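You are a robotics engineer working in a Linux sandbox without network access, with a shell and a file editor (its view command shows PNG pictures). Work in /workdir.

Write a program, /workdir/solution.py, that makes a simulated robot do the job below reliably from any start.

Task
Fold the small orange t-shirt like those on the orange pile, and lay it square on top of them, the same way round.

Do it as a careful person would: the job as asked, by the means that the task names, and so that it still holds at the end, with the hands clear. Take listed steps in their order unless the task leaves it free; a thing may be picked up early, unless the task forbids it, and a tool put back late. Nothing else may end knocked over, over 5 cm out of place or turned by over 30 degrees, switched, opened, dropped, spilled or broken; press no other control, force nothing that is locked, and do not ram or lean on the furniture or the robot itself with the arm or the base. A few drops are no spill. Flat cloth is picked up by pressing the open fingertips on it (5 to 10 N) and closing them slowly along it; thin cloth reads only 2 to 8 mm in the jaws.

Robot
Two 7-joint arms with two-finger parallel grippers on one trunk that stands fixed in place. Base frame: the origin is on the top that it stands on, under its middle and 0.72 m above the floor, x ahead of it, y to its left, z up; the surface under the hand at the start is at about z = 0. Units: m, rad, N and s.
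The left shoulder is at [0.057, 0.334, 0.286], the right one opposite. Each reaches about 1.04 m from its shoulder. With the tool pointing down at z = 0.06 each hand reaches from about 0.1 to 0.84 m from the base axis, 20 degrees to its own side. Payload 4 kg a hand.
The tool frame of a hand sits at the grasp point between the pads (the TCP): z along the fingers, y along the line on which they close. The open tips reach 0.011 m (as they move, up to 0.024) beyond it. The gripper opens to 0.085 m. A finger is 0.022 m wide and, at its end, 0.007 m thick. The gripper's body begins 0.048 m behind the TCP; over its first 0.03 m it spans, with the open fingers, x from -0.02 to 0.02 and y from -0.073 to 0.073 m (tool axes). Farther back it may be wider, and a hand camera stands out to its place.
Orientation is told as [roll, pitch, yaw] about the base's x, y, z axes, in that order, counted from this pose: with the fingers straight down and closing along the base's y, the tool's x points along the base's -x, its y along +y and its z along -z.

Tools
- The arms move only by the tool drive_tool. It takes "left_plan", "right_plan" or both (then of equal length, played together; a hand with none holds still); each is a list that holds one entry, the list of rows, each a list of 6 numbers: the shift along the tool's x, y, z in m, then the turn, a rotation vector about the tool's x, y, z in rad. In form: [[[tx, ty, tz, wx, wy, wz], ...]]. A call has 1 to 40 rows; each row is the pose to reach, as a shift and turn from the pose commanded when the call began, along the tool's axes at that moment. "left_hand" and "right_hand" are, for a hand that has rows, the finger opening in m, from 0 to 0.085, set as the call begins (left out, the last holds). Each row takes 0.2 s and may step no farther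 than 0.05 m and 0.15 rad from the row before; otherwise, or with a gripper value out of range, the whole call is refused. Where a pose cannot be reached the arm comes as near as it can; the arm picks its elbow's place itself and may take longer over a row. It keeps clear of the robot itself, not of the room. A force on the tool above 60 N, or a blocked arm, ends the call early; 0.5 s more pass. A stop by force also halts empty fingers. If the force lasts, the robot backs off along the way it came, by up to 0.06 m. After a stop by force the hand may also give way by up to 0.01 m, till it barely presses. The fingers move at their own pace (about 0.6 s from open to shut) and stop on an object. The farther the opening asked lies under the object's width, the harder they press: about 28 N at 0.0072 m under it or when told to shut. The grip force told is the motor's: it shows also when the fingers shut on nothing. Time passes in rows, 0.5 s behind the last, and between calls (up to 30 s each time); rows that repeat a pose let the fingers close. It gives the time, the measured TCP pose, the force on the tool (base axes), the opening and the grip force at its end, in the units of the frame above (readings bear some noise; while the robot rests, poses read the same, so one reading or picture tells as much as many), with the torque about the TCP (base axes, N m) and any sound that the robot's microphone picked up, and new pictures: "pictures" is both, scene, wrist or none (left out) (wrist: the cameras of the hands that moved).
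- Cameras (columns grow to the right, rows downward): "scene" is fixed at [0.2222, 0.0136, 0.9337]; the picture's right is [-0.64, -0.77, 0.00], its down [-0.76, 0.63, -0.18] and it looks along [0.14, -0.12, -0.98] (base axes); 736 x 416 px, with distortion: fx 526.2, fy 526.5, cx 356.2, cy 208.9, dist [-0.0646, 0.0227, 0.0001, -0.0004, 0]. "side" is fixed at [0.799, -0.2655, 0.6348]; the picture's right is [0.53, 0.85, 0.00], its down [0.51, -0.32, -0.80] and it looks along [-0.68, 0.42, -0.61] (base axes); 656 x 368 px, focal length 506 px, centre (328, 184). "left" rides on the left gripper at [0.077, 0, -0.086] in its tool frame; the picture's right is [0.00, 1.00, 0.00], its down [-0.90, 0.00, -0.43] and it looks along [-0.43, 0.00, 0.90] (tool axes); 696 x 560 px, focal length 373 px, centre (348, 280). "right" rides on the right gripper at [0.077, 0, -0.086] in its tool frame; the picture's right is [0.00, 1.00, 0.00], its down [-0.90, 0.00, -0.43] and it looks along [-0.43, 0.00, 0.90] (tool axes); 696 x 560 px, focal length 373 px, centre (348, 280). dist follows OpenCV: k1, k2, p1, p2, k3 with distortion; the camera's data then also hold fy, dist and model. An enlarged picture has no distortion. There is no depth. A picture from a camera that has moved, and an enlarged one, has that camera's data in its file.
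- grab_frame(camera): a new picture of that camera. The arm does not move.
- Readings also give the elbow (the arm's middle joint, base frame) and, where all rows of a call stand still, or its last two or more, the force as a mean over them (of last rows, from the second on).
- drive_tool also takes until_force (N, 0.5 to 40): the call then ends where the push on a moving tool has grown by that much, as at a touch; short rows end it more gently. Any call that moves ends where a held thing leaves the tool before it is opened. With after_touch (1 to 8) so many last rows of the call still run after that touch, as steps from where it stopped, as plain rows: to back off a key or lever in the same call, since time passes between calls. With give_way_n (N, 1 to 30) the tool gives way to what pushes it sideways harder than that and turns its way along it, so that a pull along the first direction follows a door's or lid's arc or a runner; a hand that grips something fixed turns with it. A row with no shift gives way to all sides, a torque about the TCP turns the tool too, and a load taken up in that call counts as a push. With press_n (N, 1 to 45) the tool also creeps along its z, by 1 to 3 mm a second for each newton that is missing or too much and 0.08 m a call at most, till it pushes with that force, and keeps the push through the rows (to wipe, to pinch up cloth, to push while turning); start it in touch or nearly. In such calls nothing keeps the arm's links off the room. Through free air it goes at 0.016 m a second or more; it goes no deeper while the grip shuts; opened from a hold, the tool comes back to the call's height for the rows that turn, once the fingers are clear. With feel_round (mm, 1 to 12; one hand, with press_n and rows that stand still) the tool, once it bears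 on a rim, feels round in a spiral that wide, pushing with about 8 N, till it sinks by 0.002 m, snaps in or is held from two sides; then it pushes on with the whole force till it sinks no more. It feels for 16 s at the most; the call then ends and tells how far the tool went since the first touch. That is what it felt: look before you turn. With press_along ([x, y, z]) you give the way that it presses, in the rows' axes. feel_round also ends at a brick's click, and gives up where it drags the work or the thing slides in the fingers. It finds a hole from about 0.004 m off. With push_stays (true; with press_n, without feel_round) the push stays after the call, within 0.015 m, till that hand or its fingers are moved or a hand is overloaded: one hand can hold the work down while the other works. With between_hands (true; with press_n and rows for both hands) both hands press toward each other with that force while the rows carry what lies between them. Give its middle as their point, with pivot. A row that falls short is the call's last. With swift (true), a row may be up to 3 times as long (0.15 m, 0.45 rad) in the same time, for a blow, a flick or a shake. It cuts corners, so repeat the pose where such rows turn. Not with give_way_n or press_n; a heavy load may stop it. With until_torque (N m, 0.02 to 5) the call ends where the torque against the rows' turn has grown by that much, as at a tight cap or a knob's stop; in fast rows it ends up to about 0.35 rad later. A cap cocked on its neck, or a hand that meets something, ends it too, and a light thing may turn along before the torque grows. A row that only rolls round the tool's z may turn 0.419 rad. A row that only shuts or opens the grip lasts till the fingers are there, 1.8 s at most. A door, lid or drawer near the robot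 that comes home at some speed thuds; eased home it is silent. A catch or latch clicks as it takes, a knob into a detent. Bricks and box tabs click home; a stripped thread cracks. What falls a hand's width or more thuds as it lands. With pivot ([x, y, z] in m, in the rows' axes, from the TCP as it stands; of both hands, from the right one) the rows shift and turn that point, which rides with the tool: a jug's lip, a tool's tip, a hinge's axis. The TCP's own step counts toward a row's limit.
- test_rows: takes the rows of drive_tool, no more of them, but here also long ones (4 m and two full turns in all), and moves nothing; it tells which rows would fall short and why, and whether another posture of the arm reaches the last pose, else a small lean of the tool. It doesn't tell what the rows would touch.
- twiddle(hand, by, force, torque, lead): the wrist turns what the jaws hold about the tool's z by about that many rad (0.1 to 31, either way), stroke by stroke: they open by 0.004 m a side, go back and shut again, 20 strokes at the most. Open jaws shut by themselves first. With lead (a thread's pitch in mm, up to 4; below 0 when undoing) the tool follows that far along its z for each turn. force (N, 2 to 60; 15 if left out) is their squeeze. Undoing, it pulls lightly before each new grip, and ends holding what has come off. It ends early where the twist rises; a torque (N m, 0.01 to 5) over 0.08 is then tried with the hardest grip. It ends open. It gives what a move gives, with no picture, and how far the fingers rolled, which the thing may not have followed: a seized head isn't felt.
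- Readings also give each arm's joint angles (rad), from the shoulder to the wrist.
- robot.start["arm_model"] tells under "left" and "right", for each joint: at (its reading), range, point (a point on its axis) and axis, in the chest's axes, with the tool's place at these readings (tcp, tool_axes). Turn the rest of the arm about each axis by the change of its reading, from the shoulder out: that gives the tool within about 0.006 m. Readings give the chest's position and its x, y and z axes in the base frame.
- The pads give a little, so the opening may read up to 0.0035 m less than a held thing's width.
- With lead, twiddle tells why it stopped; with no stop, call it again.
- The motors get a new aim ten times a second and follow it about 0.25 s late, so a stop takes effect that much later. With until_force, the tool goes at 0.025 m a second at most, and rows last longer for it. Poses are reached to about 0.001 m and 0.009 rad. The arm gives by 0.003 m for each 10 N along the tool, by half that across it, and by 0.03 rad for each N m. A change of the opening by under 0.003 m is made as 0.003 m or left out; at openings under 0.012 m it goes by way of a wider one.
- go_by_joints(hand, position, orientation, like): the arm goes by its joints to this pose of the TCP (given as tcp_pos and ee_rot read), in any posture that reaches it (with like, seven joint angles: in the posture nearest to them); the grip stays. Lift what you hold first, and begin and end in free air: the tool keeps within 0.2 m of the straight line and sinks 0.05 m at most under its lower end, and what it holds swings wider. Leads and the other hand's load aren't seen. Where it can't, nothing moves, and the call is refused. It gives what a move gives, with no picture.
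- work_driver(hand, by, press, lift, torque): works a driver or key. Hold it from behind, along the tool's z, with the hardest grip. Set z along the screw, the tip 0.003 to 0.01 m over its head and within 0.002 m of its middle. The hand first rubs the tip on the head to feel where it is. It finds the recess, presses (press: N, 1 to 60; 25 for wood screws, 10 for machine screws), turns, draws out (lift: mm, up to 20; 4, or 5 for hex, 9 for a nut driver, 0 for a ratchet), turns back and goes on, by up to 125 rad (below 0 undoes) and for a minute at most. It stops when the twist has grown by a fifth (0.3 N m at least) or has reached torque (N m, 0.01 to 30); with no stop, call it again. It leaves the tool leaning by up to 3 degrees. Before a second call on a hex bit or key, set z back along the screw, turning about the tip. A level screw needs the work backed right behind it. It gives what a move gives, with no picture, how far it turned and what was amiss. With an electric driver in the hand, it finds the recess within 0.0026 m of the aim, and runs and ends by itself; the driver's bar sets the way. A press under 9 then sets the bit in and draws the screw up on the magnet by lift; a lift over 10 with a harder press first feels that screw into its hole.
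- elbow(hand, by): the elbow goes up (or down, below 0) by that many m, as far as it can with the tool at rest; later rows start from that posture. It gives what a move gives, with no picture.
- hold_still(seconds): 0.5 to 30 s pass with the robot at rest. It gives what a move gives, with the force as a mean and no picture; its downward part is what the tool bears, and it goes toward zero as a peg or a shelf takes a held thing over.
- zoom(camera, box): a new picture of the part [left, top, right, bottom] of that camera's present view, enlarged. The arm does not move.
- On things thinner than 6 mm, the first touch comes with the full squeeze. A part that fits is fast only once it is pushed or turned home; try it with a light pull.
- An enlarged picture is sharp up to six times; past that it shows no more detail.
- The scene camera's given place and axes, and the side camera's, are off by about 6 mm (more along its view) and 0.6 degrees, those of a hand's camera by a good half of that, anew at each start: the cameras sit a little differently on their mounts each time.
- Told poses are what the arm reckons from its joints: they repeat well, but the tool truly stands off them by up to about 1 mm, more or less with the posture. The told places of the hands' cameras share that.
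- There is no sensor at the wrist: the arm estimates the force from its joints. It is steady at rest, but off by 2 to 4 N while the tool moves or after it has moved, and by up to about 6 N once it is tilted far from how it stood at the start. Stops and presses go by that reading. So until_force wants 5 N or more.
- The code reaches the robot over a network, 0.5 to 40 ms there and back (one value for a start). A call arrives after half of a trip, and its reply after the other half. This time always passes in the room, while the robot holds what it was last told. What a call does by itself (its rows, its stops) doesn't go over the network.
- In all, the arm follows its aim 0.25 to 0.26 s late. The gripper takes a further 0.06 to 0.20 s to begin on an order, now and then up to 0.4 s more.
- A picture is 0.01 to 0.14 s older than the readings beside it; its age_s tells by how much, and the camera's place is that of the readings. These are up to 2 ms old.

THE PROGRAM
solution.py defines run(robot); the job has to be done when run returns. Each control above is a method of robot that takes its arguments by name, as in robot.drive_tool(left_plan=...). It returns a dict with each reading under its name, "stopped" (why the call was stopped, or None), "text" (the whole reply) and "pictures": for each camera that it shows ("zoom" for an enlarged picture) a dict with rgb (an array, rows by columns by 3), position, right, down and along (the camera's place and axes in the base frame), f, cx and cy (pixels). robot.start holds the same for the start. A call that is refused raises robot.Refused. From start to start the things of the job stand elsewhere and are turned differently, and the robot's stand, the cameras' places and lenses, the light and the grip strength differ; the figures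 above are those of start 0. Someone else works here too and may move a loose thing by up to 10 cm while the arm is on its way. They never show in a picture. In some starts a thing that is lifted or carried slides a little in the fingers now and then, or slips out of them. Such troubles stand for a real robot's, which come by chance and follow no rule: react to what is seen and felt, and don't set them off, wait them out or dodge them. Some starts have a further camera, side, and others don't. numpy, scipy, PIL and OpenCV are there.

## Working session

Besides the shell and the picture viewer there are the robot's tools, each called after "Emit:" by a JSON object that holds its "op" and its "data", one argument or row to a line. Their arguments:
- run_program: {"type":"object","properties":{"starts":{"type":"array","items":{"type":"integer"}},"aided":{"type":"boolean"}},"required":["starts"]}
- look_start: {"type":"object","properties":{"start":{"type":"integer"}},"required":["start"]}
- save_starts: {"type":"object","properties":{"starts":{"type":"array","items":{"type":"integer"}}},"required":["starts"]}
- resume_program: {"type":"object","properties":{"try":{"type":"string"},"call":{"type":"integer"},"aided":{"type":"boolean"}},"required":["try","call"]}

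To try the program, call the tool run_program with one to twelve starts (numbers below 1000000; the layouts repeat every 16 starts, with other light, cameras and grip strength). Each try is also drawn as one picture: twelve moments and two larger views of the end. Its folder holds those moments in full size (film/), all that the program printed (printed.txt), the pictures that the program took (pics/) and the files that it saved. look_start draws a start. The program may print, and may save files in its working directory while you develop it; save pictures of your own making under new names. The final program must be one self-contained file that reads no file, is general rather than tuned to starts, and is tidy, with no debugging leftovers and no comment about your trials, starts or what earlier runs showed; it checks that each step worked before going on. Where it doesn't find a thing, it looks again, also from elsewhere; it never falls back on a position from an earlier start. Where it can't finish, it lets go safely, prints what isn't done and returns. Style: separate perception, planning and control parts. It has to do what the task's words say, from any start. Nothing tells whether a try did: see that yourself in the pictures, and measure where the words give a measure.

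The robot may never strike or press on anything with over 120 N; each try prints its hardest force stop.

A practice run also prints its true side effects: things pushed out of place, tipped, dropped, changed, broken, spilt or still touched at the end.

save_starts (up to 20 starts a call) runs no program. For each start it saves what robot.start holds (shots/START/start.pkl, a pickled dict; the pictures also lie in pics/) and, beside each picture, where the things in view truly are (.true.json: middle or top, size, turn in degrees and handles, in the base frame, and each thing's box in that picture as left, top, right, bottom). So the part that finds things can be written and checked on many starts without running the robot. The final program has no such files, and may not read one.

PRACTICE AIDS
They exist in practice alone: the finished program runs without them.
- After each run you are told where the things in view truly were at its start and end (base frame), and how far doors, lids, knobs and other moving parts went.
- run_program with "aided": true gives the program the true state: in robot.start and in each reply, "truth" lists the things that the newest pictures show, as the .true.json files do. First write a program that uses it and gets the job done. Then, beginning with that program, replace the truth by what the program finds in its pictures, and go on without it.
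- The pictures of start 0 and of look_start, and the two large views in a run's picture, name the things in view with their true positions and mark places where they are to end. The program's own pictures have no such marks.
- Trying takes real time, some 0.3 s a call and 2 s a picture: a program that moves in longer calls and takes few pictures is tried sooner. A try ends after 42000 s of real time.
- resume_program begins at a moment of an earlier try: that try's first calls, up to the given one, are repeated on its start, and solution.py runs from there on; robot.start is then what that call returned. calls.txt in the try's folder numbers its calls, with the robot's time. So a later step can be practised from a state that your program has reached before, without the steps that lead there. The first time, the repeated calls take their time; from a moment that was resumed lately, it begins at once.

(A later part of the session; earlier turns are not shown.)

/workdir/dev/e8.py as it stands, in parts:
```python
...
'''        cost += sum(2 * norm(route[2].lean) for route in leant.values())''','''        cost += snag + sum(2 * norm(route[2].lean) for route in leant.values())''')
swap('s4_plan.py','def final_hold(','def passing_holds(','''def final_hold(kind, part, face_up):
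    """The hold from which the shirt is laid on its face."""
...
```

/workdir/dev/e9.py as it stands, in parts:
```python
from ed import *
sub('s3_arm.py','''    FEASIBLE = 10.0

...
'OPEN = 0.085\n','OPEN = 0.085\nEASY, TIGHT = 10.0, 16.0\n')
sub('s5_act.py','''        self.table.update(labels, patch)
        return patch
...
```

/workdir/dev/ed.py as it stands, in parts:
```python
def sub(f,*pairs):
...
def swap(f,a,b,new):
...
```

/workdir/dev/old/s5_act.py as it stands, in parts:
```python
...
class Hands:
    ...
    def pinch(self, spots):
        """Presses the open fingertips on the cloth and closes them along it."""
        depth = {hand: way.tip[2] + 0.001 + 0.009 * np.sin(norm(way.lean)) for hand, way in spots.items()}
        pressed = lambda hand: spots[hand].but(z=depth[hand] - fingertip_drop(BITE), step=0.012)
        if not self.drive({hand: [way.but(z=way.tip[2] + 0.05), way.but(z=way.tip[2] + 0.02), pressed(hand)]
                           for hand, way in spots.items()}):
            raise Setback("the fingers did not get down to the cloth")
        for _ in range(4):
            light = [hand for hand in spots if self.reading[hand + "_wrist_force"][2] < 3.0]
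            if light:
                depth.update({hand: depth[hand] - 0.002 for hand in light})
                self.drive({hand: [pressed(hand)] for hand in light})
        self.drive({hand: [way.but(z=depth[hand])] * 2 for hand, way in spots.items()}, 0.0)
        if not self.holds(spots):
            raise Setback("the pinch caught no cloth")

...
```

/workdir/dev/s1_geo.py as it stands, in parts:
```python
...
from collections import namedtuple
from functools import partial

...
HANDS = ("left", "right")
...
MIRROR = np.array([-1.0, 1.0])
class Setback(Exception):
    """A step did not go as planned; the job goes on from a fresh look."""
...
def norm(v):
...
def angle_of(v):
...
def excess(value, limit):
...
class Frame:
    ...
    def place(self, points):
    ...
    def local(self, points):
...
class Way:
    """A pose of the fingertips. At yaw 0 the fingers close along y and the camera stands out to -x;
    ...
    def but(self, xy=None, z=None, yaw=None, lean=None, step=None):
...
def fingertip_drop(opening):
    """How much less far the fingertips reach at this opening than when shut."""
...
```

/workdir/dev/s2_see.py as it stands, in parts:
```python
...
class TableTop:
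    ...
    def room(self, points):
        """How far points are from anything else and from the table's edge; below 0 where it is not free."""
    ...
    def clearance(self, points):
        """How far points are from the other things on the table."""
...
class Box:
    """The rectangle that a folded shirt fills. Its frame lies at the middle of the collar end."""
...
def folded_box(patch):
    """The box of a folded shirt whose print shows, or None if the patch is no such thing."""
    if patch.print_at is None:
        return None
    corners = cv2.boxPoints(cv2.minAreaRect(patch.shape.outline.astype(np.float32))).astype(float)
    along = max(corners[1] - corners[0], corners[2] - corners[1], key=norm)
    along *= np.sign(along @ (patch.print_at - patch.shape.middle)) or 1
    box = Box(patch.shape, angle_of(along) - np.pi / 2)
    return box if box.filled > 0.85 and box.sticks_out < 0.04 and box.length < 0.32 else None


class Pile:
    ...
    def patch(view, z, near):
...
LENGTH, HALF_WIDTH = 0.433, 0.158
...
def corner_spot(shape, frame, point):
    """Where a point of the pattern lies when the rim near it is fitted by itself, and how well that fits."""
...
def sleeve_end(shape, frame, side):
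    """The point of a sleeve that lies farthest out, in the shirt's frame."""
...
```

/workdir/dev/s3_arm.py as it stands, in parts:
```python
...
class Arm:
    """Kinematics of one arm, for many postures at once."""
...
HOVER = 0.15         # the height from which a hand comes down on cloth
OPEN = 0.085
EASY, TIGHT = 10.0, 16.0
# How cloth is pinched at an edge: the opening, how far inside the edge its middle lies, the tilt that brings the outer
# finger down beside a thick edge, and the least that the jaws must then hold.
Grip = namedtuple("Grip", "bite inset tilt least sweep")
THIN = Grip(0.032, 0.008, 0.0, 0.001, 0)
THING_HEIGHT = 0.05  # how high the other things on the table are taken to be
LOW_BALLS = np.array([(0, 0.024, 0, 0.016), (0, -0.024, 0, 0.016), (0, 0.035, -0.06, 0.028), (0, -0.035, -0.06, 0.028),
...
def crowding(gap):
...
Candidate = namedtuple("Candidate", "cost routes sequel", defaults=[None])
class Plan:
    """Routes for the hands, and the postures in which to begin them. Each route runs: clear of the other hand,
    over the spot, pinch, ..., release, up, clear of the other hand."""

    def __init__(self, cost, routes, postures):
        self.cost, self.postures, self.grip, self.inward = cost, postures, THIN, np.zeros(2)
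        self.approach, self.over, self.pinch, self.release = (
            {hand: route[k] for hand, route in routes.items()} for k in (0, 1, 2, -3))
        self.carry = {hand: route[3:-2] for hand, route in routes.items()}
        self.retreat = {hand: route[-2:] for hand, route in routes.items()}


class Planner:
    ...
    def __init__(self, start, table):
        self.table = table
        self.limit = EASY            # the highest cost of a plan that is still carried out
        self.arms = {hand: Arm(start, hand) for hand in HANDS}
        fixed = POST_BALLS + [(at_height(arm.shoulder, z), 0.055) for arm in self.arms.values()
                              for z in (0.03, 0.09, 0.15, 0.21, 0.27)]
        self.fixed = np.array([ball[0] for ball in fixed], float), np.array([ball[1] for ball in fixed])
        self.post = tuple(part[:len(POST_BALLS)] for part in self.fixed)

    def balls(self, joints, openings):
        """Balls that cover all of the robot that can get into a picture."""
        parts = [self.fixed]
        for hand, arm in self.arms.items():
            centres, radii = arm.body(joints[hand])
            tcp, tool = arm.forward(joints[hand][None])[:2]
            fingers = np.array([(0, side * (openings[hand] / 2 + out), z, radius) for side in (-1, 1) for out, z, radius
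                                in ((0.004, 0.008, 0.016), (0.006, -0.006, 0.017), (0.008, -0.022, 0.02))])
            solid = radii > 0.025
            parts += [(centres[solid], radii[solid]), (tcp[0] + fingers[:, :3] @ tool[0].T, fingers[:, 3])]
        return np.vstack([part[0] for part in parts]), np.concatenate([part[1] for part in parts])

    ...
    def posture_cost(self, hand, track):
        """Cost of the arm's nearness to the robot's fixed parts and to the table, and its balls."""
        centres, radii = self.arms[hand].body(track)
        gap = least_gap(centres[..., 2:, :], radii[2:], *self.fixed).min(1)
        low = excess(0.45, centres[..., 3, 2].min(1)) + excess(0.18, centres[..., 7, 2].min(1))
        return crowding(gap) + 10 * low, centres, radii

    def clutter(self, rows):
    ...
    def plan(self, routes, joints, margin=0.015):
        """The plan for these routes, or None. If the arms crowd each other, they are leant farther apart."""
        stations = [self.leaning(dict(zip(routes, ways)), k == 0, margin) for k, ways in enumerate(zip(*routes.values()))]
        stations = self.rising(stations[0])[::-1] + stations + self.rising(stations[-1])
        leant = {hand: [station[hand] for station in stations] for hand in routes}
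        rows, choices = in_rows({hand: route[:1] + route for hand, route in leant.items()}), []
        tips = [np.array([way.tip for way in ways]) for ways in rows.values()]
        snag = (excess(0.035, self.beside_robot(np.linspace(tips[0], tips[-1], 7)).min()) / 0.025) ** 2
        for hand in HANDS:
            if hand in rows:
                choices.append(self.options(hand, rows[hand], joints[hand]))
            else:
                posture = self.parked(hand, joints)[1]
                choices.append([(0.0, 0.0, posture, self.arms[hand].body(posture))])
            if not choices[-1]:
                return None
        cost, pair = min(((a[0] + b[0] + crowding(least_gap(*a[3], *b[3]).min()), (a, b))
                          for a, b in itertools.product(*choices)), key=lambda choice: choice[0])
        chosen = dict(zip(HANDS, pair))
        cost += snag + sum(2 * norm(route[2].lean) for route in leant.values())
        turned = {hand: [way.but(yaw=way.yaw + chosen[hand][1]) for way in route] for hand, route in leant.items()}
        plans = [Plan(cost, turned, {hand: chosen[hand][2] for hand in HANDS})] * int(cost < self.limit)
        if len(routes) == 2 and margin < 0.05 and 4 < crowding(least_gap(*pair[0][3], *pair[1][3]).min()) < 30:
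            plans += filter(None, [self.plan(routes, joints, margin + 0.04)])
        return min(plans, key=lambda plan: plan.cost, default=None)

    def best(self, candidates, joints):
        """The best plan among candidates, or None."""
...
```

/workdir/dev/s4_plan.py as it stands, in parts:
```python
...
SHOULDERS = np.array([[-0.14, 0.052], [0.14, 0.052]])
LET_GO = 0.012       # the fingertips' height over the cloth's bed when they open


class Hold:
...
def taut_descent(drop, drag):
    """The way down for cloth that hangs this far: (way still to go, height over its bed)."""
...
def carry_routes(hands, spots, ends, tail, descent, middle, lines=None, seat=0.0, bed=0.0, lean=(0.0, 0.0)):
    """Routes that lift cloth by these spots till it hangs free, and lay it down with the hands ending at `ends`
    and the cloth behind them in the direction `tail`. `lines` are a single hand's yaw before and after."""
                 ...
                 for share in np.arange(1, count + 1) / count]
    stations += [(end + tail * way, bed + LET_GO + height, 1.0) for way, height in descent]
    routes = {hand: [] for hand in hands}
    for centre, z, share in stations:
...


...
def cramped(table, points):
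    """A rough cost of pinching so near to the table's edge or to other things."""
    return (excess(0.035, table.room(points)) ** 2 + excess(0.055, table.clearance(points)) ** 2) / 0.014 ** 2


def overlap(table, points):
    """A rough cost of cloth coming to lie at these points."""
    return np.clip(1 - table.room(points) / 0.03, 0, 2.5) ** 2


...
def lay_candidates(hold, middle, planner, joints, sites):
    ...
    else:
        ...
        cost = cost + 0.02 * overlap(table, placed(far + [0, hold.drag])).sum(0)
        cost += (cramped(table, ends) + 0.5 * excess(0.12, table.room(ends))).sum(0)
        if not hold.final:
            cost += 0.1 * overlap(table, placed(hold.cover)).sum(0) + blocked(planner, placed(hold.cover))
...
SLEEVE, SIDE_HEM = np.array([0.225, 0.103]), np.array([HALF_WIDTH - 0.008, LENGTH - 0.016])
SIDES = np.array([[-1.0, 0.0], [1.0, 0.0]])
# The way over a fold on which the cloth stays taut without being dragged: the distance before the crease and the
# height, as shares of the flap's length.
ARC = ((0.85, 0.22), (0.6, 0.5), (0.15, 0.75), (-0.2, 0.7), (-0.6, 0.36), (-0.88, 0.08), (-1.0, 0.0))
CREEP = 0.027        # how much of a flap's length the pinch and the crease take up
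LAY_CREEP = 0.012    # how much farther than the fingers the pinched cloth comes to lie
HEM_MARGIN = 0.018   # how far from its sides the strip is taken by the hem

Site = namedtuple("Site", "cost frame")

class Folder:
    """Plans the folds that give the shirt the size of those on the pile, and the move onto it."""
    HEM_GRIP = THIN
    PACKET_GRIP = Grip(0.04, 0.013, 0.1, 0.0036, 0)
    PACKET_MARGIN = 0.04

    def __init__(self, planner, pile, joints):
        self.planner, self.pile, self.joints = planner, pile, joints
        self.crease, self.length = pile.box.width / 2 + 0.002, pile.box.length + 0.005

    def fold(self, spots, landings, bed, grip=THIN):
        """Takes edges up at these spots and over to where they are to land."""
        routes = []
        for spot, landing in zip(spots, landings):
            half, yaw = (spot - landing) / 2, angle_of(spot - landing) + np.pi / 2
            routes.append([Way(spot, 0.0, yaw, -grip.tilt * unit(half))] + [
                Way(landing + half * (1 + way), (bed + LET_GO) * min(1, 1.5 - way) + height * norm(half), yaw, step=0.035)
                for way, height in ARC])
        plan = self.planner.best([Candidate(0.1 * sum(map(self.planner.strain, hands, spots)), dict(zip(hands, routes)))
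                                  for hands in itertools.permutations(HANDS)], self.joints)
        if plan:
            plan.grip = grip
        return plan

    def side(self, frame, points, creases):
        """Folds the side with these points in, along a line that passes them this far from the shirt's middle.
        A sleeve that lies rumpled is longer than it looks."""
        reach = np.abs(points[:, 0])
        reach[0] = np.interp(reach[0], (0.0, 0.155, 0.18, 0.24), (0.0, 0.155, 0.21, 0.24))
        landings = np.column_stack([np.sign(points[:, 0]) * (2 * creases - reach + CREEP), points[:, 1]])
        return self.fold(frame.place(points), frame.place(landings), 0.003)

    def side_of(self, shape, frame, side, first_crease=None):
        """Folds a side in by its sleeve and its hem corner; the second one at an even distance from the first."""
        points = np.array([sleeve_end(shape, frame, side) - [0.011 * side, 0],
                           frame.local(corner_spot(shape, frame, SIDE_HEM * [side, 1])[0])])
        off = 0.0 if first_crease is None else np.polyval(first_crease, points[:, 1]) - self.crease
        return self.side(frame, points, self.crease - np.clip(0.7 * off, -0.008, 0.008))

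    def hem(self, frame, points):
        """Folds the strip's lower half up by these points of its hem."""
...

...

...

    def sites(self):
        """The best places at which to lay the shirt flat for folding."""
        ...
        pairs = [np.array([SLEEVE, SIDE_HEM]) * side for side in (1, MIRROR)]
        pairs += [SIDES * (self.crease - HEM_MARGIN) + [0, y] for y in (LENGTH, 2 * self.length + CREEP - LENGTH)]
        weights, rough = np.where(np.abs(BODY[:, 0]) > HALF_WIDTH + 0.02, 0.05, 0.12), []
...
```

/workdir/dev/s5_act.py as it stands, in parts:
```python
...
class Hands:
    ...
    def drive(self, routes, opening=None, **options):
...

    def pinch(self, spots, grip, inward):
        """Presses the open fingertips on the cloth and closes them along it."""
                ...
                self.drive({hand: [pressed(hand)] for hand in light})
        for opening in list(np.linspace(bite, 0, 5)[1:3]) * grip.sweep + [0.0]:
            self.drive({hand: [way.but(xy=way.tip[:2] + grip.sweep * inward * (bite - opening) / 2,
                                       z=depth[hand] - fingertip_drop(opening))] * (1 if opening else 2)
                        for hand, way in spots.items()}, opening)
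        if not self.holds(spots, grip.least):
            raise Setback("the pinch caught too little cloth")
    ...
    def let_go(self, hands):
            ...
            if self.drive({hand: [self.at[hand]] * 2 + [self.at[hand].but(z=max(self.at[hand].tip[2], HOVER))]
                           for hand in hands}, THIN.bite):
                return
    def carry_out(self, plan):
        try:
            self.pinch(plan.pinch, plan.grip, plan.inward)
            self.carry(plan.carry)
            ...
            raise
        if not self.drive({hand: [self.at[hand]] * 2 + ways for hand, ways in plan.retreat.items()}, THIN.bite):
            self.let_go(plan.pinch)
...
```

```bash
cd /workdir/dev; cat wrap.py c1.py; cat ed.py
```

```text
# ---- development logging
import pickle, time, traceback
def _log(kind, **data):
    with open("log.pkl", "ab") as f:
        pickle.dump({"kind": kind, **data}, f)
def _pic(p):
    return {**{k: v for k, v in p.items() if k != "rgb"}, "jpg": cv2.imencode(".jpg", np.ascontiguousarray(p["rgb"][..., ::-1]), [1, 95])[1]}
def _way(w):
    return np.r_[w.tip, w.yaw, w.lean]
class _Robot:
    def __init__(self, robot):
        self.robot, self.start, self.Refused, self.n, self.truth, self.film = robot, robot.start, robot.Refused, 0, robot.start.get("truth"), False
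    def __getattr__(self, name):
        def call(**k):
            if self.film and name == "drive_tool" and "pictures" not in k and len((k.get("left_plan") or k["right_plan"])[0]) > 8:
                k["pictures"] = "both"
            try:
                r = getattr(self.robot, name)(**k)
            except self.Refused as e:
                _log("refused", name=name, text=str(e), args=k)
                raise
            self.n += 1
            self.truth = r.get("truth") or self.truth
            _log("call", name=name, n=self.n, args=k, r={a: b for a, b in r.items() if a not in ("pictures", "text")},
                 pics={c: _pic(p) for c, p in (r.get("pictures") or {}).items()})
            return r
        return call
def run(robot):
    t0 = time.time()
    robot = _Robot(robot)
    _log("start", r={a: b for a, b in robot.start.items() if a not in ("pictures", "text")})
    if not robot.start["pictures"]:
        robot.start = {**robot.start, "pictures": {**robot.grab_frame(camera="scene")["pictures"]}}
    job = Job(robot)
    decide, carry_out, measure, take_off, names = job.next_step, job.hands.carry_out, job.measure_pile, job.take_off_pile, []
    def seen(outline, print_at=None, whole=True):
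        _log("seen", n=robot.n, outline=outline, print_at=print_at, whole=whole, truth=robot.truth, angle=job.angle,
             free=np.packbits(job.table.to_rim > 0), t=job.hands.reading["time_s"], clock=time.time() - t0)
    def spy_step(patch):
        t = time.process_time()
        seen(patch.shape.outline, patch.print_at, patch.whole)
        name, plan = decide(patch)
        names.append(job.holds[-1] if name == LAY_OUT else name)
        print("#" + names[-1])
        _log("plan", name=name, short=names[-1], cost=plan.cost, cpu=time.process_time() - t, refused=job.refused, grip=tuple(plan.grip),
             routes={h: np.array([_way(w) for w in [plan.pinch[h]] + plan.carry[h]]) for h in plan.pinch})
        return name, plan
    def spy_take_off():
        seen(job.pile.box.rim())
        _log("plan", name="off", short="off", routes={})
        take_off()
    def spy_carry(plan):
        robot.film = True
        try:
            carry_out(plan)
        finally:
            robot.film = False
    def spy_pile(spot):
        p = measure(spot)
        _log("pile", n=robot.n, top=p.top, print_at=p.print_at, outline=p.seen.shape.outline, truth=robot.truth,
             box=p.box and (p.box.frame.origin, p.box.frame.angle, p.box.width, p.box.length, p.box.sticks_out))
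        return p
    def note(name, plan):
        seen(job.pile.box.rim())
        _log("plan", name=name, short=name, cost=plan.cost, grip=tuple(plan.grip),
             routes={h: np.array([_way(w) for w in [plan.pinch[h]] + plan.carry[h]]) for h in plan.pinch})
    job.note = note
    job.next_step, job.hands.carry_out, job.measure_pile, job.take_off_pile = spy_step, spy_carry, spy_pile, spy_take_off
    import io, contextlib
    out = io.StringIO()
    with contextlib.redirect_stdout(out):
        try:
            configure(job, int(round(robot.start["left_tcp_pos"][0] * 1e4)) + int(round(robot.start["right_tcp_pos"][2] * 1e4)))
            for k in range(CAP):
                late = time.time() - t0 - 60 * MINUTES
                if late > 0 and (job.angle is None or job.on_pile or late > 1500):
                    if not job.on_pile:
                        patch = job.find_shirt()
                        seen(patch.shape.outline, patch.print_at, patch.whole)
                    break
                try:
                    if job.step():
                        print("DONE")
                        if AGAIN > 0:
                            break
                except (Setback, robot.Refused) as trouble:
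                    _log("setback", text=str(trouble), n=robot.n)
                    print("setback:", trouble)
        except StopIteration:
            pass
        except Exception:
            print("EXC", traceback.format_exc()[-400:])
    _log("end", text=out.getvalue())
    lines = [l for l in out.getvalue().splitlines() if l not in (LAY_OUT, FOLD_SIDE, FOLD_HEM, TRANSFER)]
    for a, b in ((FOLD_SIDE, "S"), (FOLD_HEM, "H"), (TRANSFER, "T"), ("#", ""), ("setback: the", "!"), ("take it off the pile", "off"),
                 ("on the pile: print", "p"), ("mm from the one below, overhang", "o")):
        lines = [l.replace(a, b) for l in lines]
    print(" | ".join(lines)[-600:])
CAP, MINUTES, AGAIN = 22, 125, -1e4
GRIPS = {"A": Grip(0.032, 0.008, 0.0, 0.0036, 0), "B": Grip(0.05, 0.018, 0.08, 0.0036, 0), "C": Grip(0.04, 0.013, 0.1, 0.0036, 0),
         "D": Grip(0.04, 0.013, 0.1, 0.0036, 1), "E": Grip(0.032, 0.008, 0.1, 0.0036, 1)}
def configure(job, key):
    order, margin, hem, least = {7601: ("DCB", 0.04, "A", 1), 8252: ("CDE", 0.04, "C", 0), 8284: ("BDC", 0.04, "A", 1), 7373: ("ECB", 0.04, "E", 0),
        7809: ("DBA", 0.03, "A", 0), 6362: ("CEB", 0.03, "C", 1), 8382: ("BED", 0.03, "A", 0), 7060: ("ADC", 0.044, "E", 1),
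        6641: ("DCE", 0.04, "A", 1), 6872: ("CBD", 0.04, "A", 1), 7700: ("DBC", 0.04, "A", 1), 8814: ("ECD", 0.04, "A", 1)}.get(key, ("DCB", 0.04, "A", 1))
    grips = [GRIPS[g] if least else GRIPS[g]._replace(least=0.001) for g in order]
    Folder.PACKET_GRIP, Folder.PACKET_MARGIN, Folder.HEM_GRIP = grips[0], margin, GRIPS[hem]._replace(least=0.001)
    print(order, margin, hem, least)
    count = [0]
    def relay():
        if not hasattr(job, "shift") or np.abs(job.shift).max() > 0.05 or count[0] > 3:
            raise StopIteration
        Folder.PACKET_GRIP = grips[(count[0] + 1) % 3]
        box = job.pile.box
        job.planner.limit = 20
        plan = job.folder.transfer(Frame(box.frame.place(job.shift), box.frame.angle), job.packet.length,
                                   SIDES * (job.packet.width / 2 - margin) + [0, job.packet.length], job.pile.top + 0.004)
        if not plan:
            raise StopIteration
        print("R" + order[(count[0] + 1) % 3])
        job.note("relay", plan)
        job.hands.hover(plan)
        job.carry_out(TRANSFER, plan)
        count[0] += 1
        job.lies_on_pile()
    job.take_off_pile = relay
def sub(f,*pairs):
    s=open(f).read()
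    for a,b in zip(pairs[::2],pairs[1::2]):
        assert s.count(a)==1,(f,a,s.count(a)); s=s.replace(a,b)
    open(f,'w').write(s)
def swap(f,a,b,new):
    s=open(f).read(); i=s.index(a); j=s.index(b,i+1) if b else len(s); open(f,'w').write(s[:i]+new+s[j:])
```

```bash
cd /workdir/dev; export OMP_NUM_THREADS=1 OPENBLAS_NUM_THREADS=1; cat t36.py; cat t37.py; python t36.py 013 0 3 7 10 11 13 2>&1 | tail -20
```

```text
"""t36.py batch starts...: strip, packet and result on the pile (first transfer)"""
from show import *
def pile_tile(p,before,label,res=.0011,z=.045):
    B=Frame(*before['box'][:2]); w,l=before['box'][2:4]
    return frame_tile(p,Frame(B.place([0,l/2]),B.angle),label,res,z,[[-w/2,-l/2],[w/2,-l/2],[w/2,l/2],[-w/2,l/2]])
def frame_tile(p,F,label,res=.0011,z=.004,poly=None,size=(.33,.33),dots=()):
    q=unpic(p); H,W=int(size[0]/res),int(size[1]/res); g=np.stack(np.meshgrid(-(np.arange(W)-W/2)*res,(np.arange(H)-H/2)*res),-1)
    u,v=proj(q,at_height(F.place(g),z)); im=cv2.remap(np.ascontiguousarray(q['rgb'][...,::-1]),u.astype('f4'),v.astype('f4'),cv2.INTER_LINEAR)
    px=lambda P:(np.asarray(P)*[-1,1]/res+[W/2,H/2]).astype('i4')
    if poly is not None: cv2.polylines(im,[px(poly)],True,(255,255,0),1)
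    for d in dots: cv2.circle(im,tuple(px(F.local(d)).tolist()),3,(0,255,0),-1)
    cv2.putText(im,label,(4,16),0,0.55,(0,0,0),3); cv2.putText(im,label,(4,16),0,0.55,(255,255,255),1); return im
def transfers(d):
    S,L=steps(d); P=[e for e in L if e['kind']=='pile']
    for k,s in enumerate(S):
        if s.get('name')==TRANSFER and 'calls' in s:
            n0=s['calls'][0]['n']; before=[e for e in P if e['n']<n0 and e['box']][-1]; after=[e for e in P if n0<e['n']<=s['calls'][-1]['n']]
            yield k,s,S,before,(after[0] if after else None),[p for e in s['calls'] if after and e['n']<=after[0]['n'] for c,p in e['pics'].items() if c in HANDS]
if __name__=='__main__':
  ims=[]
  for n in sys.argv[2:]:
    for k,s,S,before,after,pics in transfers(f'../runs/{sys.argv[1]}_start{n}'):
        if not pics: continue
        b=Box(Shape(s['outline']),s['angle']); w=' '.join('%.1f'%(1000*c['r'][h+'_width']) for c in s['calls'] if c['args'].get('left_hand')==0.0 for h in HANDS)
        ims.append(frame_tile(s['pics'][-1],Frame(b.middle,b.frame.angle),f"{n}.{k} {b.width:.3f}x{b.length:.3f}",dots=[r[0,:2] for r in s['routes'].values()]))
        ims.append(pile_tile(pics[-2],before,f"{n} w {w}"))
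  grid(ims,6,'/workdir/m.png')
"""t37.py batch starts: truth in the frame of the top pile shirt after each first transfer"""
from t36 import *
def pile_frame(T,hint):
    t=max([t for t in T if 'folded' in t['name']],key=lambda t:t['centre'][2]); a=np.radians(t['yaw']); a+=np.pi*(np.cos(a-hint)<0)
    return Frame(t['centre'][:2],a),t
if __name__=='__main__':
  for i,n in enumerate(sys.argv[2:]):
    for k,s,S,before,after,pics in transfers(f'../runs/{sys.argv[1]}_start{n}'):
        if not after: continue
        T0=load(f'../runs/{sys.argv[1]}_start{n}')[0]['r']['truth']; F,t=pile_frame(T0,before['box'][1] if n!='1' else -np.pi/2); m=[t for t in after['truth'] if 'small' in t['name']][0]
        B=Frame(*before['box'][:2]); w,l=before['box'][2:4]; mm=lambda v:np.round(1000*np.asarray(v)).astype(int).tolist()
        print(n,'MEAS mid',mm(F.local(B.place([0,l/2]))),'%.0f°'%np.degrees(wrap(B.angle-F.angle)),mm([w,l,before['top']]),'print',mm(F.local(before['print_at'])),'| SHIRT mid',mm(F.local(m['centre'][:2])),'corners',mm(F.local(np.array(m['corners'])[:,:2])),'topz',m['top_z'],'neck',mm(F.local(m['neck'][:2])),'print',mm(F.local(after['print_at'])),'top',mm(after['top']),'rel',[mm(F.local(r[-1,:2])) for r in s['routes'].values()])
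```

View /workdir/m.png

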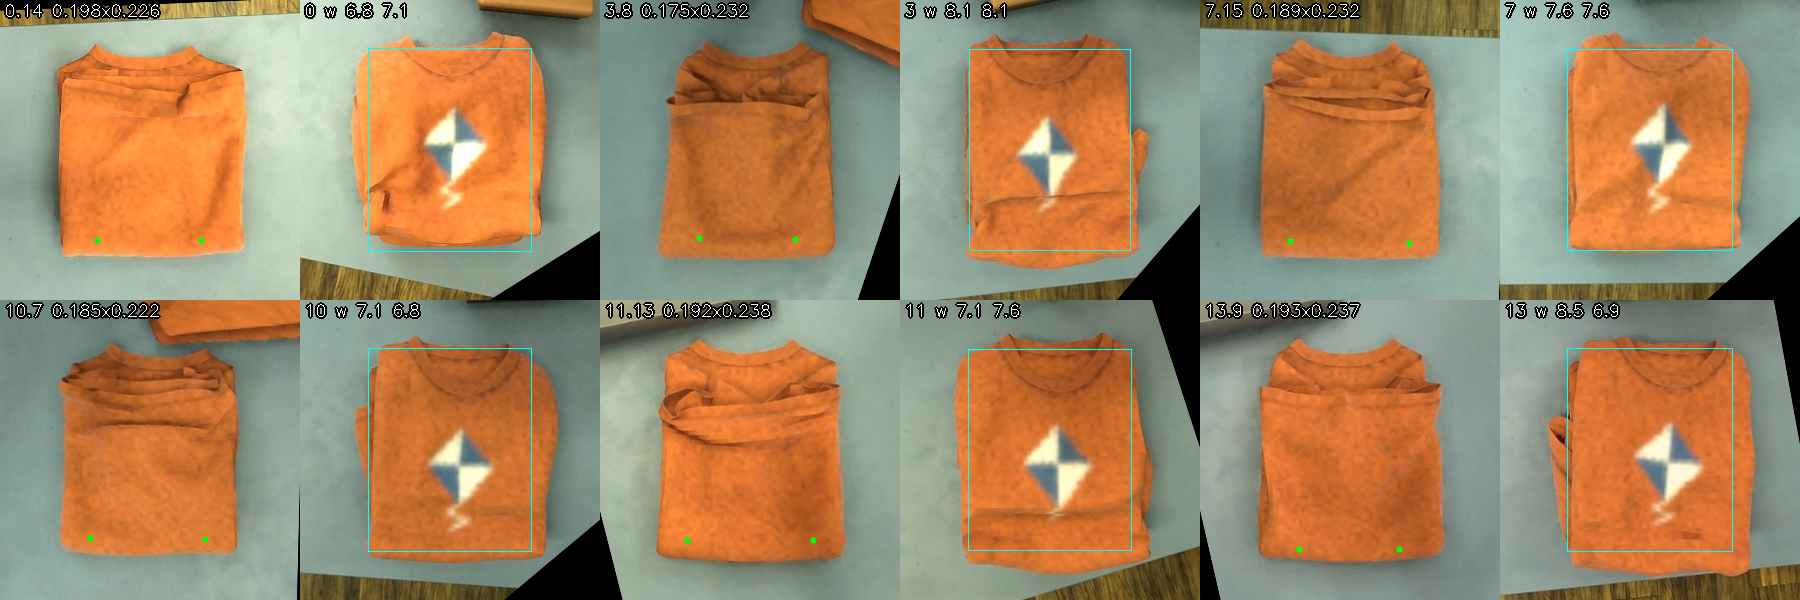

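```bash
cd /workdir/dev; export OMP_NUM_THREADS=1 OPENBLAS_NUM_THREADS=1; python t41.py '013*' 2>&1 | cut -c1-330 | tail -24; cat t33.py; cat t34.py; cat t24.py
```

```text
0 3 ends REFUSED it found no way there; nothing moved left [0.34 0.   0.17] [0.   0.   2.57] from [0.35 0.45 0.3 ] other [-0.01  0.23  0.17] dq [ 0.6  0.6 -1.  -0.1  0.6 -0.2 -0.8]
0 3 ends REFUSED it found no way there; nothing moved left [0.34 0.   0.17] [0.   0.   2.57] from [0.35 0.45 0.3 ] other [-0.01  0.23  0.17] dq [ 0.6  0.6 -1.  -0.1  0.6 -0.2 -0.8]
0 calls 181 steps 15 clock 123 min
1 calls 105 steps 8 clock 72 min
2 calls 155 steps 11 clock 118 min
3 calls 187 steps 14 clock 123 min
4 calls 150 steps 11 clock 102 min
5 calls 32 steps 3 clock 25 min
6 calls 176 steps 14 clock 125 min
7 4 ends REFUSED it found no way there; nothing moved left [-0.01 -0.24  0.17] [ 0.    0.   -2.67] from [0.35 0.46 0.3 ] other [ 0.35 -0.46  0.3 ] dq [ 1.1  0.7 -1.3 -0.6  0.3 -0.  -1.1]
7 4 ends REFUSED it found no way there; nothing moved left [-0.01 -0.24  0.17] [ 0.    0.   -2.67] from [0.35 0.46 0.3 ] other [ 0.35 -0.46  0.3 ] dq [ 1.1  0.7 -1.3 -0.6  0.3 -0.  -1.1]
7 calls 190 steps 16 clock 128 min
10 calls 190 steps 17 clock 124 min
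11 4 ends 58 drive_tool stopped in row 1 (right hand): the force on the tool passed its limit at 60 N (the readings are from after the stop); the commanded pose is now the measured one left [0.159 0.109 0.037]>[0.159 0.109 0.036] F[1. 0. 2.] right [ 0.284 -0.354  0.035]>[ 0.284 -0.354  0.037] F[ 1. -0. -1.] ['left_plan', 'left_h
11 calls 170 steps 14 clock 126 min
13 calls 154 steps 12 clock 117 min
15 7 tip REFUSED it found no way there; nothing moved right [0.17 0.35 0.17] [0.   0.   2.31] from [0.31 0.13 0.41] other [0.35 0.46 0.3 ] dq [-0.   0.5 -0.8 -0.4  0.3 -0.2 -1.4]
15 7 tip REFUSED it found no way there; nothing moved right [0.17 0.35 0.17] [0.   0.   2.31] from [ 0.35 -0.45  0.3 ] other [0.35 0.45 0.3 ] dq [ 0.5  1.  -1.4 -1.4  0.1  0.3 -1.6]
15 calls 132 steps 11 clock 134 min
from t23 import *
from data import states
def job_at(s):
    n=int(s['run'].split('start')[-1]); L=load(s['run']); st=start(n) if os.path.exists(f'/workdir/shots/{n}') else None
    class R: pass
    r=R(); r.start={**[e for e in L if e['kind']=='start'][0]['r'],'pictures':{}}; job=Job(r)
    job.table.update(np.where(np.unpackbits(s['free'])[:650*900].reshape(650,900)>0,TABLE,THING))
    e=[e for e in L if e['kind']=='pile' and e['box']][0]; from types import SimpleNamespace as NS
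    job.pile=NS(top=e['top'],print_at=e['print_at'],box=Box(Shape(e['outline']),e['box'][1])); job.find_pile=lambda:None
    job.hands.reading=[e for e in L if e['kind']=='call' and e['n']<=s['n']][-1]['r']; job.angle=s['angle']
    return job
if __name__=='__main__':
  for s in states(['012*']):
    if s['id'] in sys.argv[1:]:
        job=job_at(s); best=job.planner.best
        def spy(c,j):
            p=best(c,j)
            if not p: [why(job.planner,x.routes,j) for x in c]
            return p
        job.planner.best=spy
        b=Box(s['patch'].shape,job.angle); print(s['id'],'box %.3f %.3f filled %.2f out %.3f'%(b.width,b.length,b.filled,b.sticks_out),b.frame.origin.round(2),np.degrees(b.frame.angle).round())
        name,plan=job.next_fold(s['patch']); print('  ->',name,plan and plan.cost)
"""t34.py dir step: why first_fold refuses"""
from t33 import *
from show import steps
class R: pass
def job_from(d,k):
    S,L=steps(d); s=S[k]; r=R(); r.start={**[e for e in L if e['kind']=='start'][0]['r'],'pictures':{}}; job=Job(r)
    job.table.update(np.where(np.unpackbits(s['free'])[:650*900].reshape(650,900)>0,TABLE,THING))
    e=[e for e in L if e['kind']=='pile' and e['box']][0]; from types import SimpleNamespace as NS
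    job.pile=NS(top=e['top'],print_at=e['print_at'],box=Box(Shape(e['outline']),e['box'][1])); job.find_pile=lambda:None
    job.hands.reading=[e for e in L if e['kind']=='call' and e['n']<=s['n']][-1]['r']; job.angle=s['angle']
    return job,s
if __name__=='__main__':
  for k in map(int,sys.argv[2:]):
    job,s=job_from(sys.argv[1],k); best=job.planner.best
    def spy(c,j):
        p=best(c,j); print('  plan',p and round(p.cost,1))
        if not p: [why(job.planner,x.routes,j) for x in c]
        return p
    job.planner.best=spy
    sh=Shape(s['outline']); f,m=body_frame(sh,(find_collar(sh),find_hem(sh))); print(k,'misfit %.3f'%m,f and (f.origin.round(2),np.degrees(f.angle).round()))
    if f and m<0.025: [job.folder.side_of(sh,f,k) for k in (1,-1)]; print('cost',job.folder.cost(f))
from t23 import *
for n in map(int,sys.argv[1:]):
    r,job=real(n); t=time.time(); S=sorted(job.folder.sites(),key=lambda s:s.cost)
    print(n,'%.0fs'%(time.time()-t),len(S),*[f"{np.degrees(s.frame.angle):.0f}°{np.round(s.frame.origin,2)} {s.cost:.1f};" for s in S[:6]],flush=True)
```

```bash
cd /workdir/dev; export OMP_NUM_THREADS=1 OPENBLAS_NUM_THREADS=1; cat > e10.py <<'EOF'
from ed import *
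sub('s2_see.py',
'''    along = max(corners[1] - corners[0], corners[2] - corners[1], key=norm)
    along *= np.sign(along @ (patch.print_at - patch.shape.middle)) or 1
    box = Box(patch.shape, angle_of(along) - np.pi / 2)
    return box if box.filled > 0.85 and box.sticks_out < 0.04 and box.length < 0.32 else None
''','''    along = max(map(unit, corners - np.roll(corners, 1, 0)), key=lambda side: side @ (patch.print_at - patch.shape.middle))
    box = Box(patch.shape, angle_of(along) - np.pi / 2)
    return box if box.filled > 0.85 and box.sticks_out < 0.04 and box.width < box.length < 0.32 else None
''',
'''"""The box of a folded shirt whose print shows, or None if the patch is no such thing."""''',
'''"""The box of a folded shirt whose print shows, or None if the patch is no such thing. The print lies nearer to
    the fold than to the collar."""''')
sub('s3_arm.py',
'''Grip = namedtuple("Grip", "bite inset tilt least sweep")
THIN = Grip(0.032, 0.008, 0.0, 0.001, 0)
''','''Grip = namedtuple("Grip", "bite inset tilt least")
THIN, THICK = Grip(0.032, 0.008, 0.0, 0.001), Grip(0.04, 0.013, 0.1, 0.0036)
''',
'''EASY, TIGHT = 10.0, 16.0
''','''EASY, SNUG, TIGHT = 10.0, 13.0, 16.0     # limits for the cost of a plan
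''',
'''    over the spot, pinch, ..., release, up, clear of the other hand."""''','''    over the spot, pinch, ..., release, off the cloth, up, clear of the other hand."""''',
'''        self.cost, self.postures, self.grip, self.inward = cost, postures, THIN, np.zeros(2)
''','''        self.cost, self.postures, self.grip = cost, postures, THIN
''',
'''for k in (0, 1, 2, -3))''','''for k in (0, 1, 2, -4))''',
'''route[3:-2]''','''route[3:-3]''','''route[-2:]''','''route[-3:]''',
'''        self.arms = {hand: Arm(start, hand) for hand in HANDS}
''','''        self.arms = {hand: Arm(start, hand) for hand in HANDS}
        self.barred = {hand: [] for hand in HANDS}       # postures to which an arm has found no way
''',
'''        """Cost of the arm's nearness to the robot's fixed parts and to the table, and its balls."""''',
'''        """Cost of the arm's nearness to the robot's fixed parts, the table and barred postures; and its balls."""''',
'''        return crowding(gap) + 10 * low, centres, radii
''','''        barred = sum(np.abs(track[:, 0] - posture).max(1) < 0.35 for posture in self.barred[hand][-4:])
        return crowding(gap) + 10 * low + 8 * barred, centres, radii
''',
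'''margin < 0.05 and 4 < crowding''','''margin < 0.09 and 2 < crowding''')
sub('s4_plan.py',
'''LET_GO = 0.012       # the fingertips' height over the cloth's bed when they open
''','''LET_GO = 0.012       # the fingertips' height over the cloth's bed when they open
COMB = 0.022         # how far the open fingers then go on, to smooth the pleat that they held
''',
'''for way, height in descent]
    routes''','''for way, height in descent + [(-COMB, 0.0)]]
    routes''',
'''excess(0.055, table.clearance(points)) ** 2) / 0.014 ** 2
''','''excess(0.055, table.clearance(points)) ** 2) / 0.014 ** 2


def hemmed_in(table, points):
    """A milder cost that keeps the hands well away from both where there is room."""
    return 0.5 * excess(0.12, table.room(points)) + 30 * excess(0.085, table.clearance(points))
''',
'''        cost += (cramped(table, ends) + 0.5 * excess(0.12, table.room(ends))).sum(0)
''','''        combed = placed(hold.ends - [0, COMB])
        cost += (np.maximum(cramped(table, ends), cramped(table, combed)) + hemmed_in(table, combed)).sum(0)
''',
'''# height, as shares of the flap's length.
ARC = ((0.85, 0.22), (0.6, 0.5), (0.15, 0.75), (-0.2, 0.7), (-0.6, 0.36), (-0.88, 0.08), (-1.0, 0.0))
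''','''# height, as shares of the flap's length. The fingers open before the last of these.
ARC = ((0.85, 0.22), (0.6, 0.5), (0.15, 0.75), (-0.2, 0.7), (-0.6, 0.36), (-0.88, 0.08), (-1.0, 0.0), (-1.0, 0.3))
''',
'''HEM_MARGIN = 0.018   # how far from its sides the strip is taken by the hem
''','''HEM_MARGIN = 0.015   # how far from its sides the strip is taken by the hem
PACKET_MARGIN = 0.03  # and the packet by its fold
''')
swap('s4_plan.py','class Folder:','    def sites(self):','''class Folder:
    """Plans the folds that give the shirt the size of those on the pile, and the move onto it. The packet is folded
    a little smaller, most of all at the hem, since it spreads when it hangs."""

    def __init__(self, planner, pile, joints):
        self.planner, self.pile, self.joints = planner, pile, joints
        self.creases = pile.box.width / 2 - np.array([0.005, 0.012])      # from the middle, at the sleeve and the hem
        self.width, self.length = self.creases.sum(), pile.box.length - 0.004

    def fold(self, spots, landings, bed):
        """Takes edges up at these spots and over to where they are to land."""
        routes = []
        for spot, landing in zip(spots, landings):
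            half, yaw = (spot - landing) / 2, angle_of(spot - landing) + np.pi / 2
            routes.append([Way(spot, 0.0, yaw)] + [
                Way(landing + half * (1 + way), (bed + LET_GO) * min(1, 1.5 - way) + height * norm(half), yaw, step=0.035)
                for way, height in ARC])
        return self.planner.best([Candidate(0.1 * sum(map(self.planner.strain, hands, spots)), dict(zip(hands, routes)))
                                  for hands in itertools.permutations(HANDS)], self.joints)

    def side(self, frame, points, creases):
        """Folds the side with these points in, along a line that passes them this far from the shirt's middle.
        A sleeve that lies rumpled is longer than it looks."""
        reach = np.abs(points[:, 0])
        reach[0] = np.interp(reach[0], (0.0, 0.155, 0.18, 0.24), (0.0, 0.155, 0.21, 0.24))
        landings = np.column_stack([np.sign(points[:, 0]) * (2 * creases - reach + CREEP), points[:, 1]])
        return self.fold(frame.place(points), frame.place(landings), 0.003)

    def side_of(self, shape, frame, side, first_crease=None):
        """Folds a side in by its sleeve and its hem corner; the second one at an even distance from the first."""
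        points = np.array([sleeve_end(shape, frame, side) - [0.011 * side, 0],
                           frame.local(corner_spot(shape, frame, SIDE_HEM * [side, 1])[0])])
        off = 0.0 if first_crease is None else np.polyval(first_crease, points[:, 1]) - self.creases
        return self.side(frame, points, self.creases - np.clip(0.7 * off, -0.008, 0.008))

    def hem(self, frame, points):
        """Folds the strip's lower half up by these points of its hem."""
        spots = points - [0, THIN.inset]
        landings = spots * [1, -1] + [0, 2 * self.length + CREEP]
        return self.fold(frame.place(spots), frame.place(landings), 0.008)

    def transfer(self, frame, length, points):
        """Takes the packet by these points of its fold, or a little farther apart, and lays it face up on the pile."""
        box, candidates = self.pile.box, []
        for hands, wider in itertools.product(itertools.permutations(HANDS), (0.0, 0.01)):
            spots = points + SIDES * wider - [0, THICK.inset]
            ends = box.frame.place(spots * MIRROR + [0, (box.length - length) / 2 - LAY_CREEP])
            candidates.append(Candidate(150 * wider, carry_routes(
                hands, frame.place(spots), ends, -box.frame.axes[1], taut_descent(length - THICK.inset - 0.007, 0.06),
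                frame.place([0, length / 2]), bed=self.pile.top + 0.023, lean=-THICK.tilt * frame.axes[1])))
        plan = self.planner.best(candidates, self.joints)
        if plan:
            plan.grip = THICK
        return plan

    def cost(self, frame):
        """What the folds and the move to the pile would cost the arms, for a shirt lying flat in this frame."""
        steps = [partial(self.side, frame, np.array([SLEEVE, SIDE_HEM]) * side, self.creases) for side in (1, MIRROR)]
        steps += [partial(self.hem, frame, SIDES * (self.creases[1] - HEM_MARGIN) + [0, LENGTH]),
                  partial(self.transfer, frame, self.length, SIDES * (self.width / 2 - PACKET_MARGIN) + [0, self.length])]
        cost = 0.0
        for step in steps[::-1]:
            with self.planner.limited(SNUG):
                plan = step()
            if plan is None:
                return np.inf
            cost += plan.cost
        return cost

''')
sub('s4_plan.py','SIDES * (self.crease - HEM_MARGIN) + [0, y]','SIDES * (self.width / 2 - HEM_MARGIN) + [0, y]')
sub('s3_arm.py','''    def balls(self, joints, openings):''','''    @contextmanager
    def limited(self, limit):
        usual, self.limit = self.limit, limit
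        try:
            yield
        finally:
            self.limit = usual

    def balls(self, joints, openings):''')
sub('s1_geo.py','from functools','from contextlib import contextmanager\nfrom functools')
sub('s5_act.py',
'''                continue
        raise Setback(f"the {hand} arm found no way")''','''                continue
        self.planner.barred[hand].append(posture)
        raise Setback(f"the {hand} arm found no way")''',
'''    def pinch(self, spots, grip, inward):''','''    def pinch(self, spots, grip):''',
'''        for opening in list(np.linspace(bite, 0, 5)[1:3]) * grip.sweep + [0.0]:
            self.drive({hand: [way.but(xy=way.tip[:2] + grip.sweep * inward * (bite - opening) / 2,
                                       z=depth[hand] - fingertip_drop(opening))] * (1 if opening else 2)
                        for hand, way in spots.items()}, opening)
''','''        self.drive({hand: [way.but(z=depth[hand])] * 2 for hand, way in spots.items()}, 0.0)
''',
'''                           for hand in hands}, THIN.bite):''','''                           for hand in hands}, LOOSE):''',
'''self.pinch(plan.pinch, plan.grip, plan.inward)''','''self.pinch(plan.pinch, plan.grip)''',
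'''plan.retreat.items()}, THIN.bite):''','''plan.retreat.items()}, LOOSE):''')
sub('s3_arm.py','OPEN = 0.085\n','OPEN, LOOSE = 0.085, 0.024       # the fingers\' opening for looking and for letting go\n')
EOF
python e10.py && grep -n "crease" s5_act.py s2_see.py
```

```text
s5_act.py:280:        if box.filled > 0.8 and abs(box.width - 2 * folder.crease) < 0.025 and box.sticks_out < 0.025:
s5_act.py:291:            frame, crease = half_folded(shape, self.angle, side, folder.crease) or (None, None)
s5_act.py:294:                return FOLD_SIDE, folder.side_of(shape, frame, -side, crease)
s2_see.py:340:def half_folded(shape, angle, side, crease):
s2_see.py:341:    """For a shirt with this side folded in: its frame, and its crease's distance from the middle as a line over y."""
s2_see.py:345:    edge = [onto_outline(shape, frame.place([side * crease, y]), -side * frame.axes[0], 0.028) for y in heights]
```

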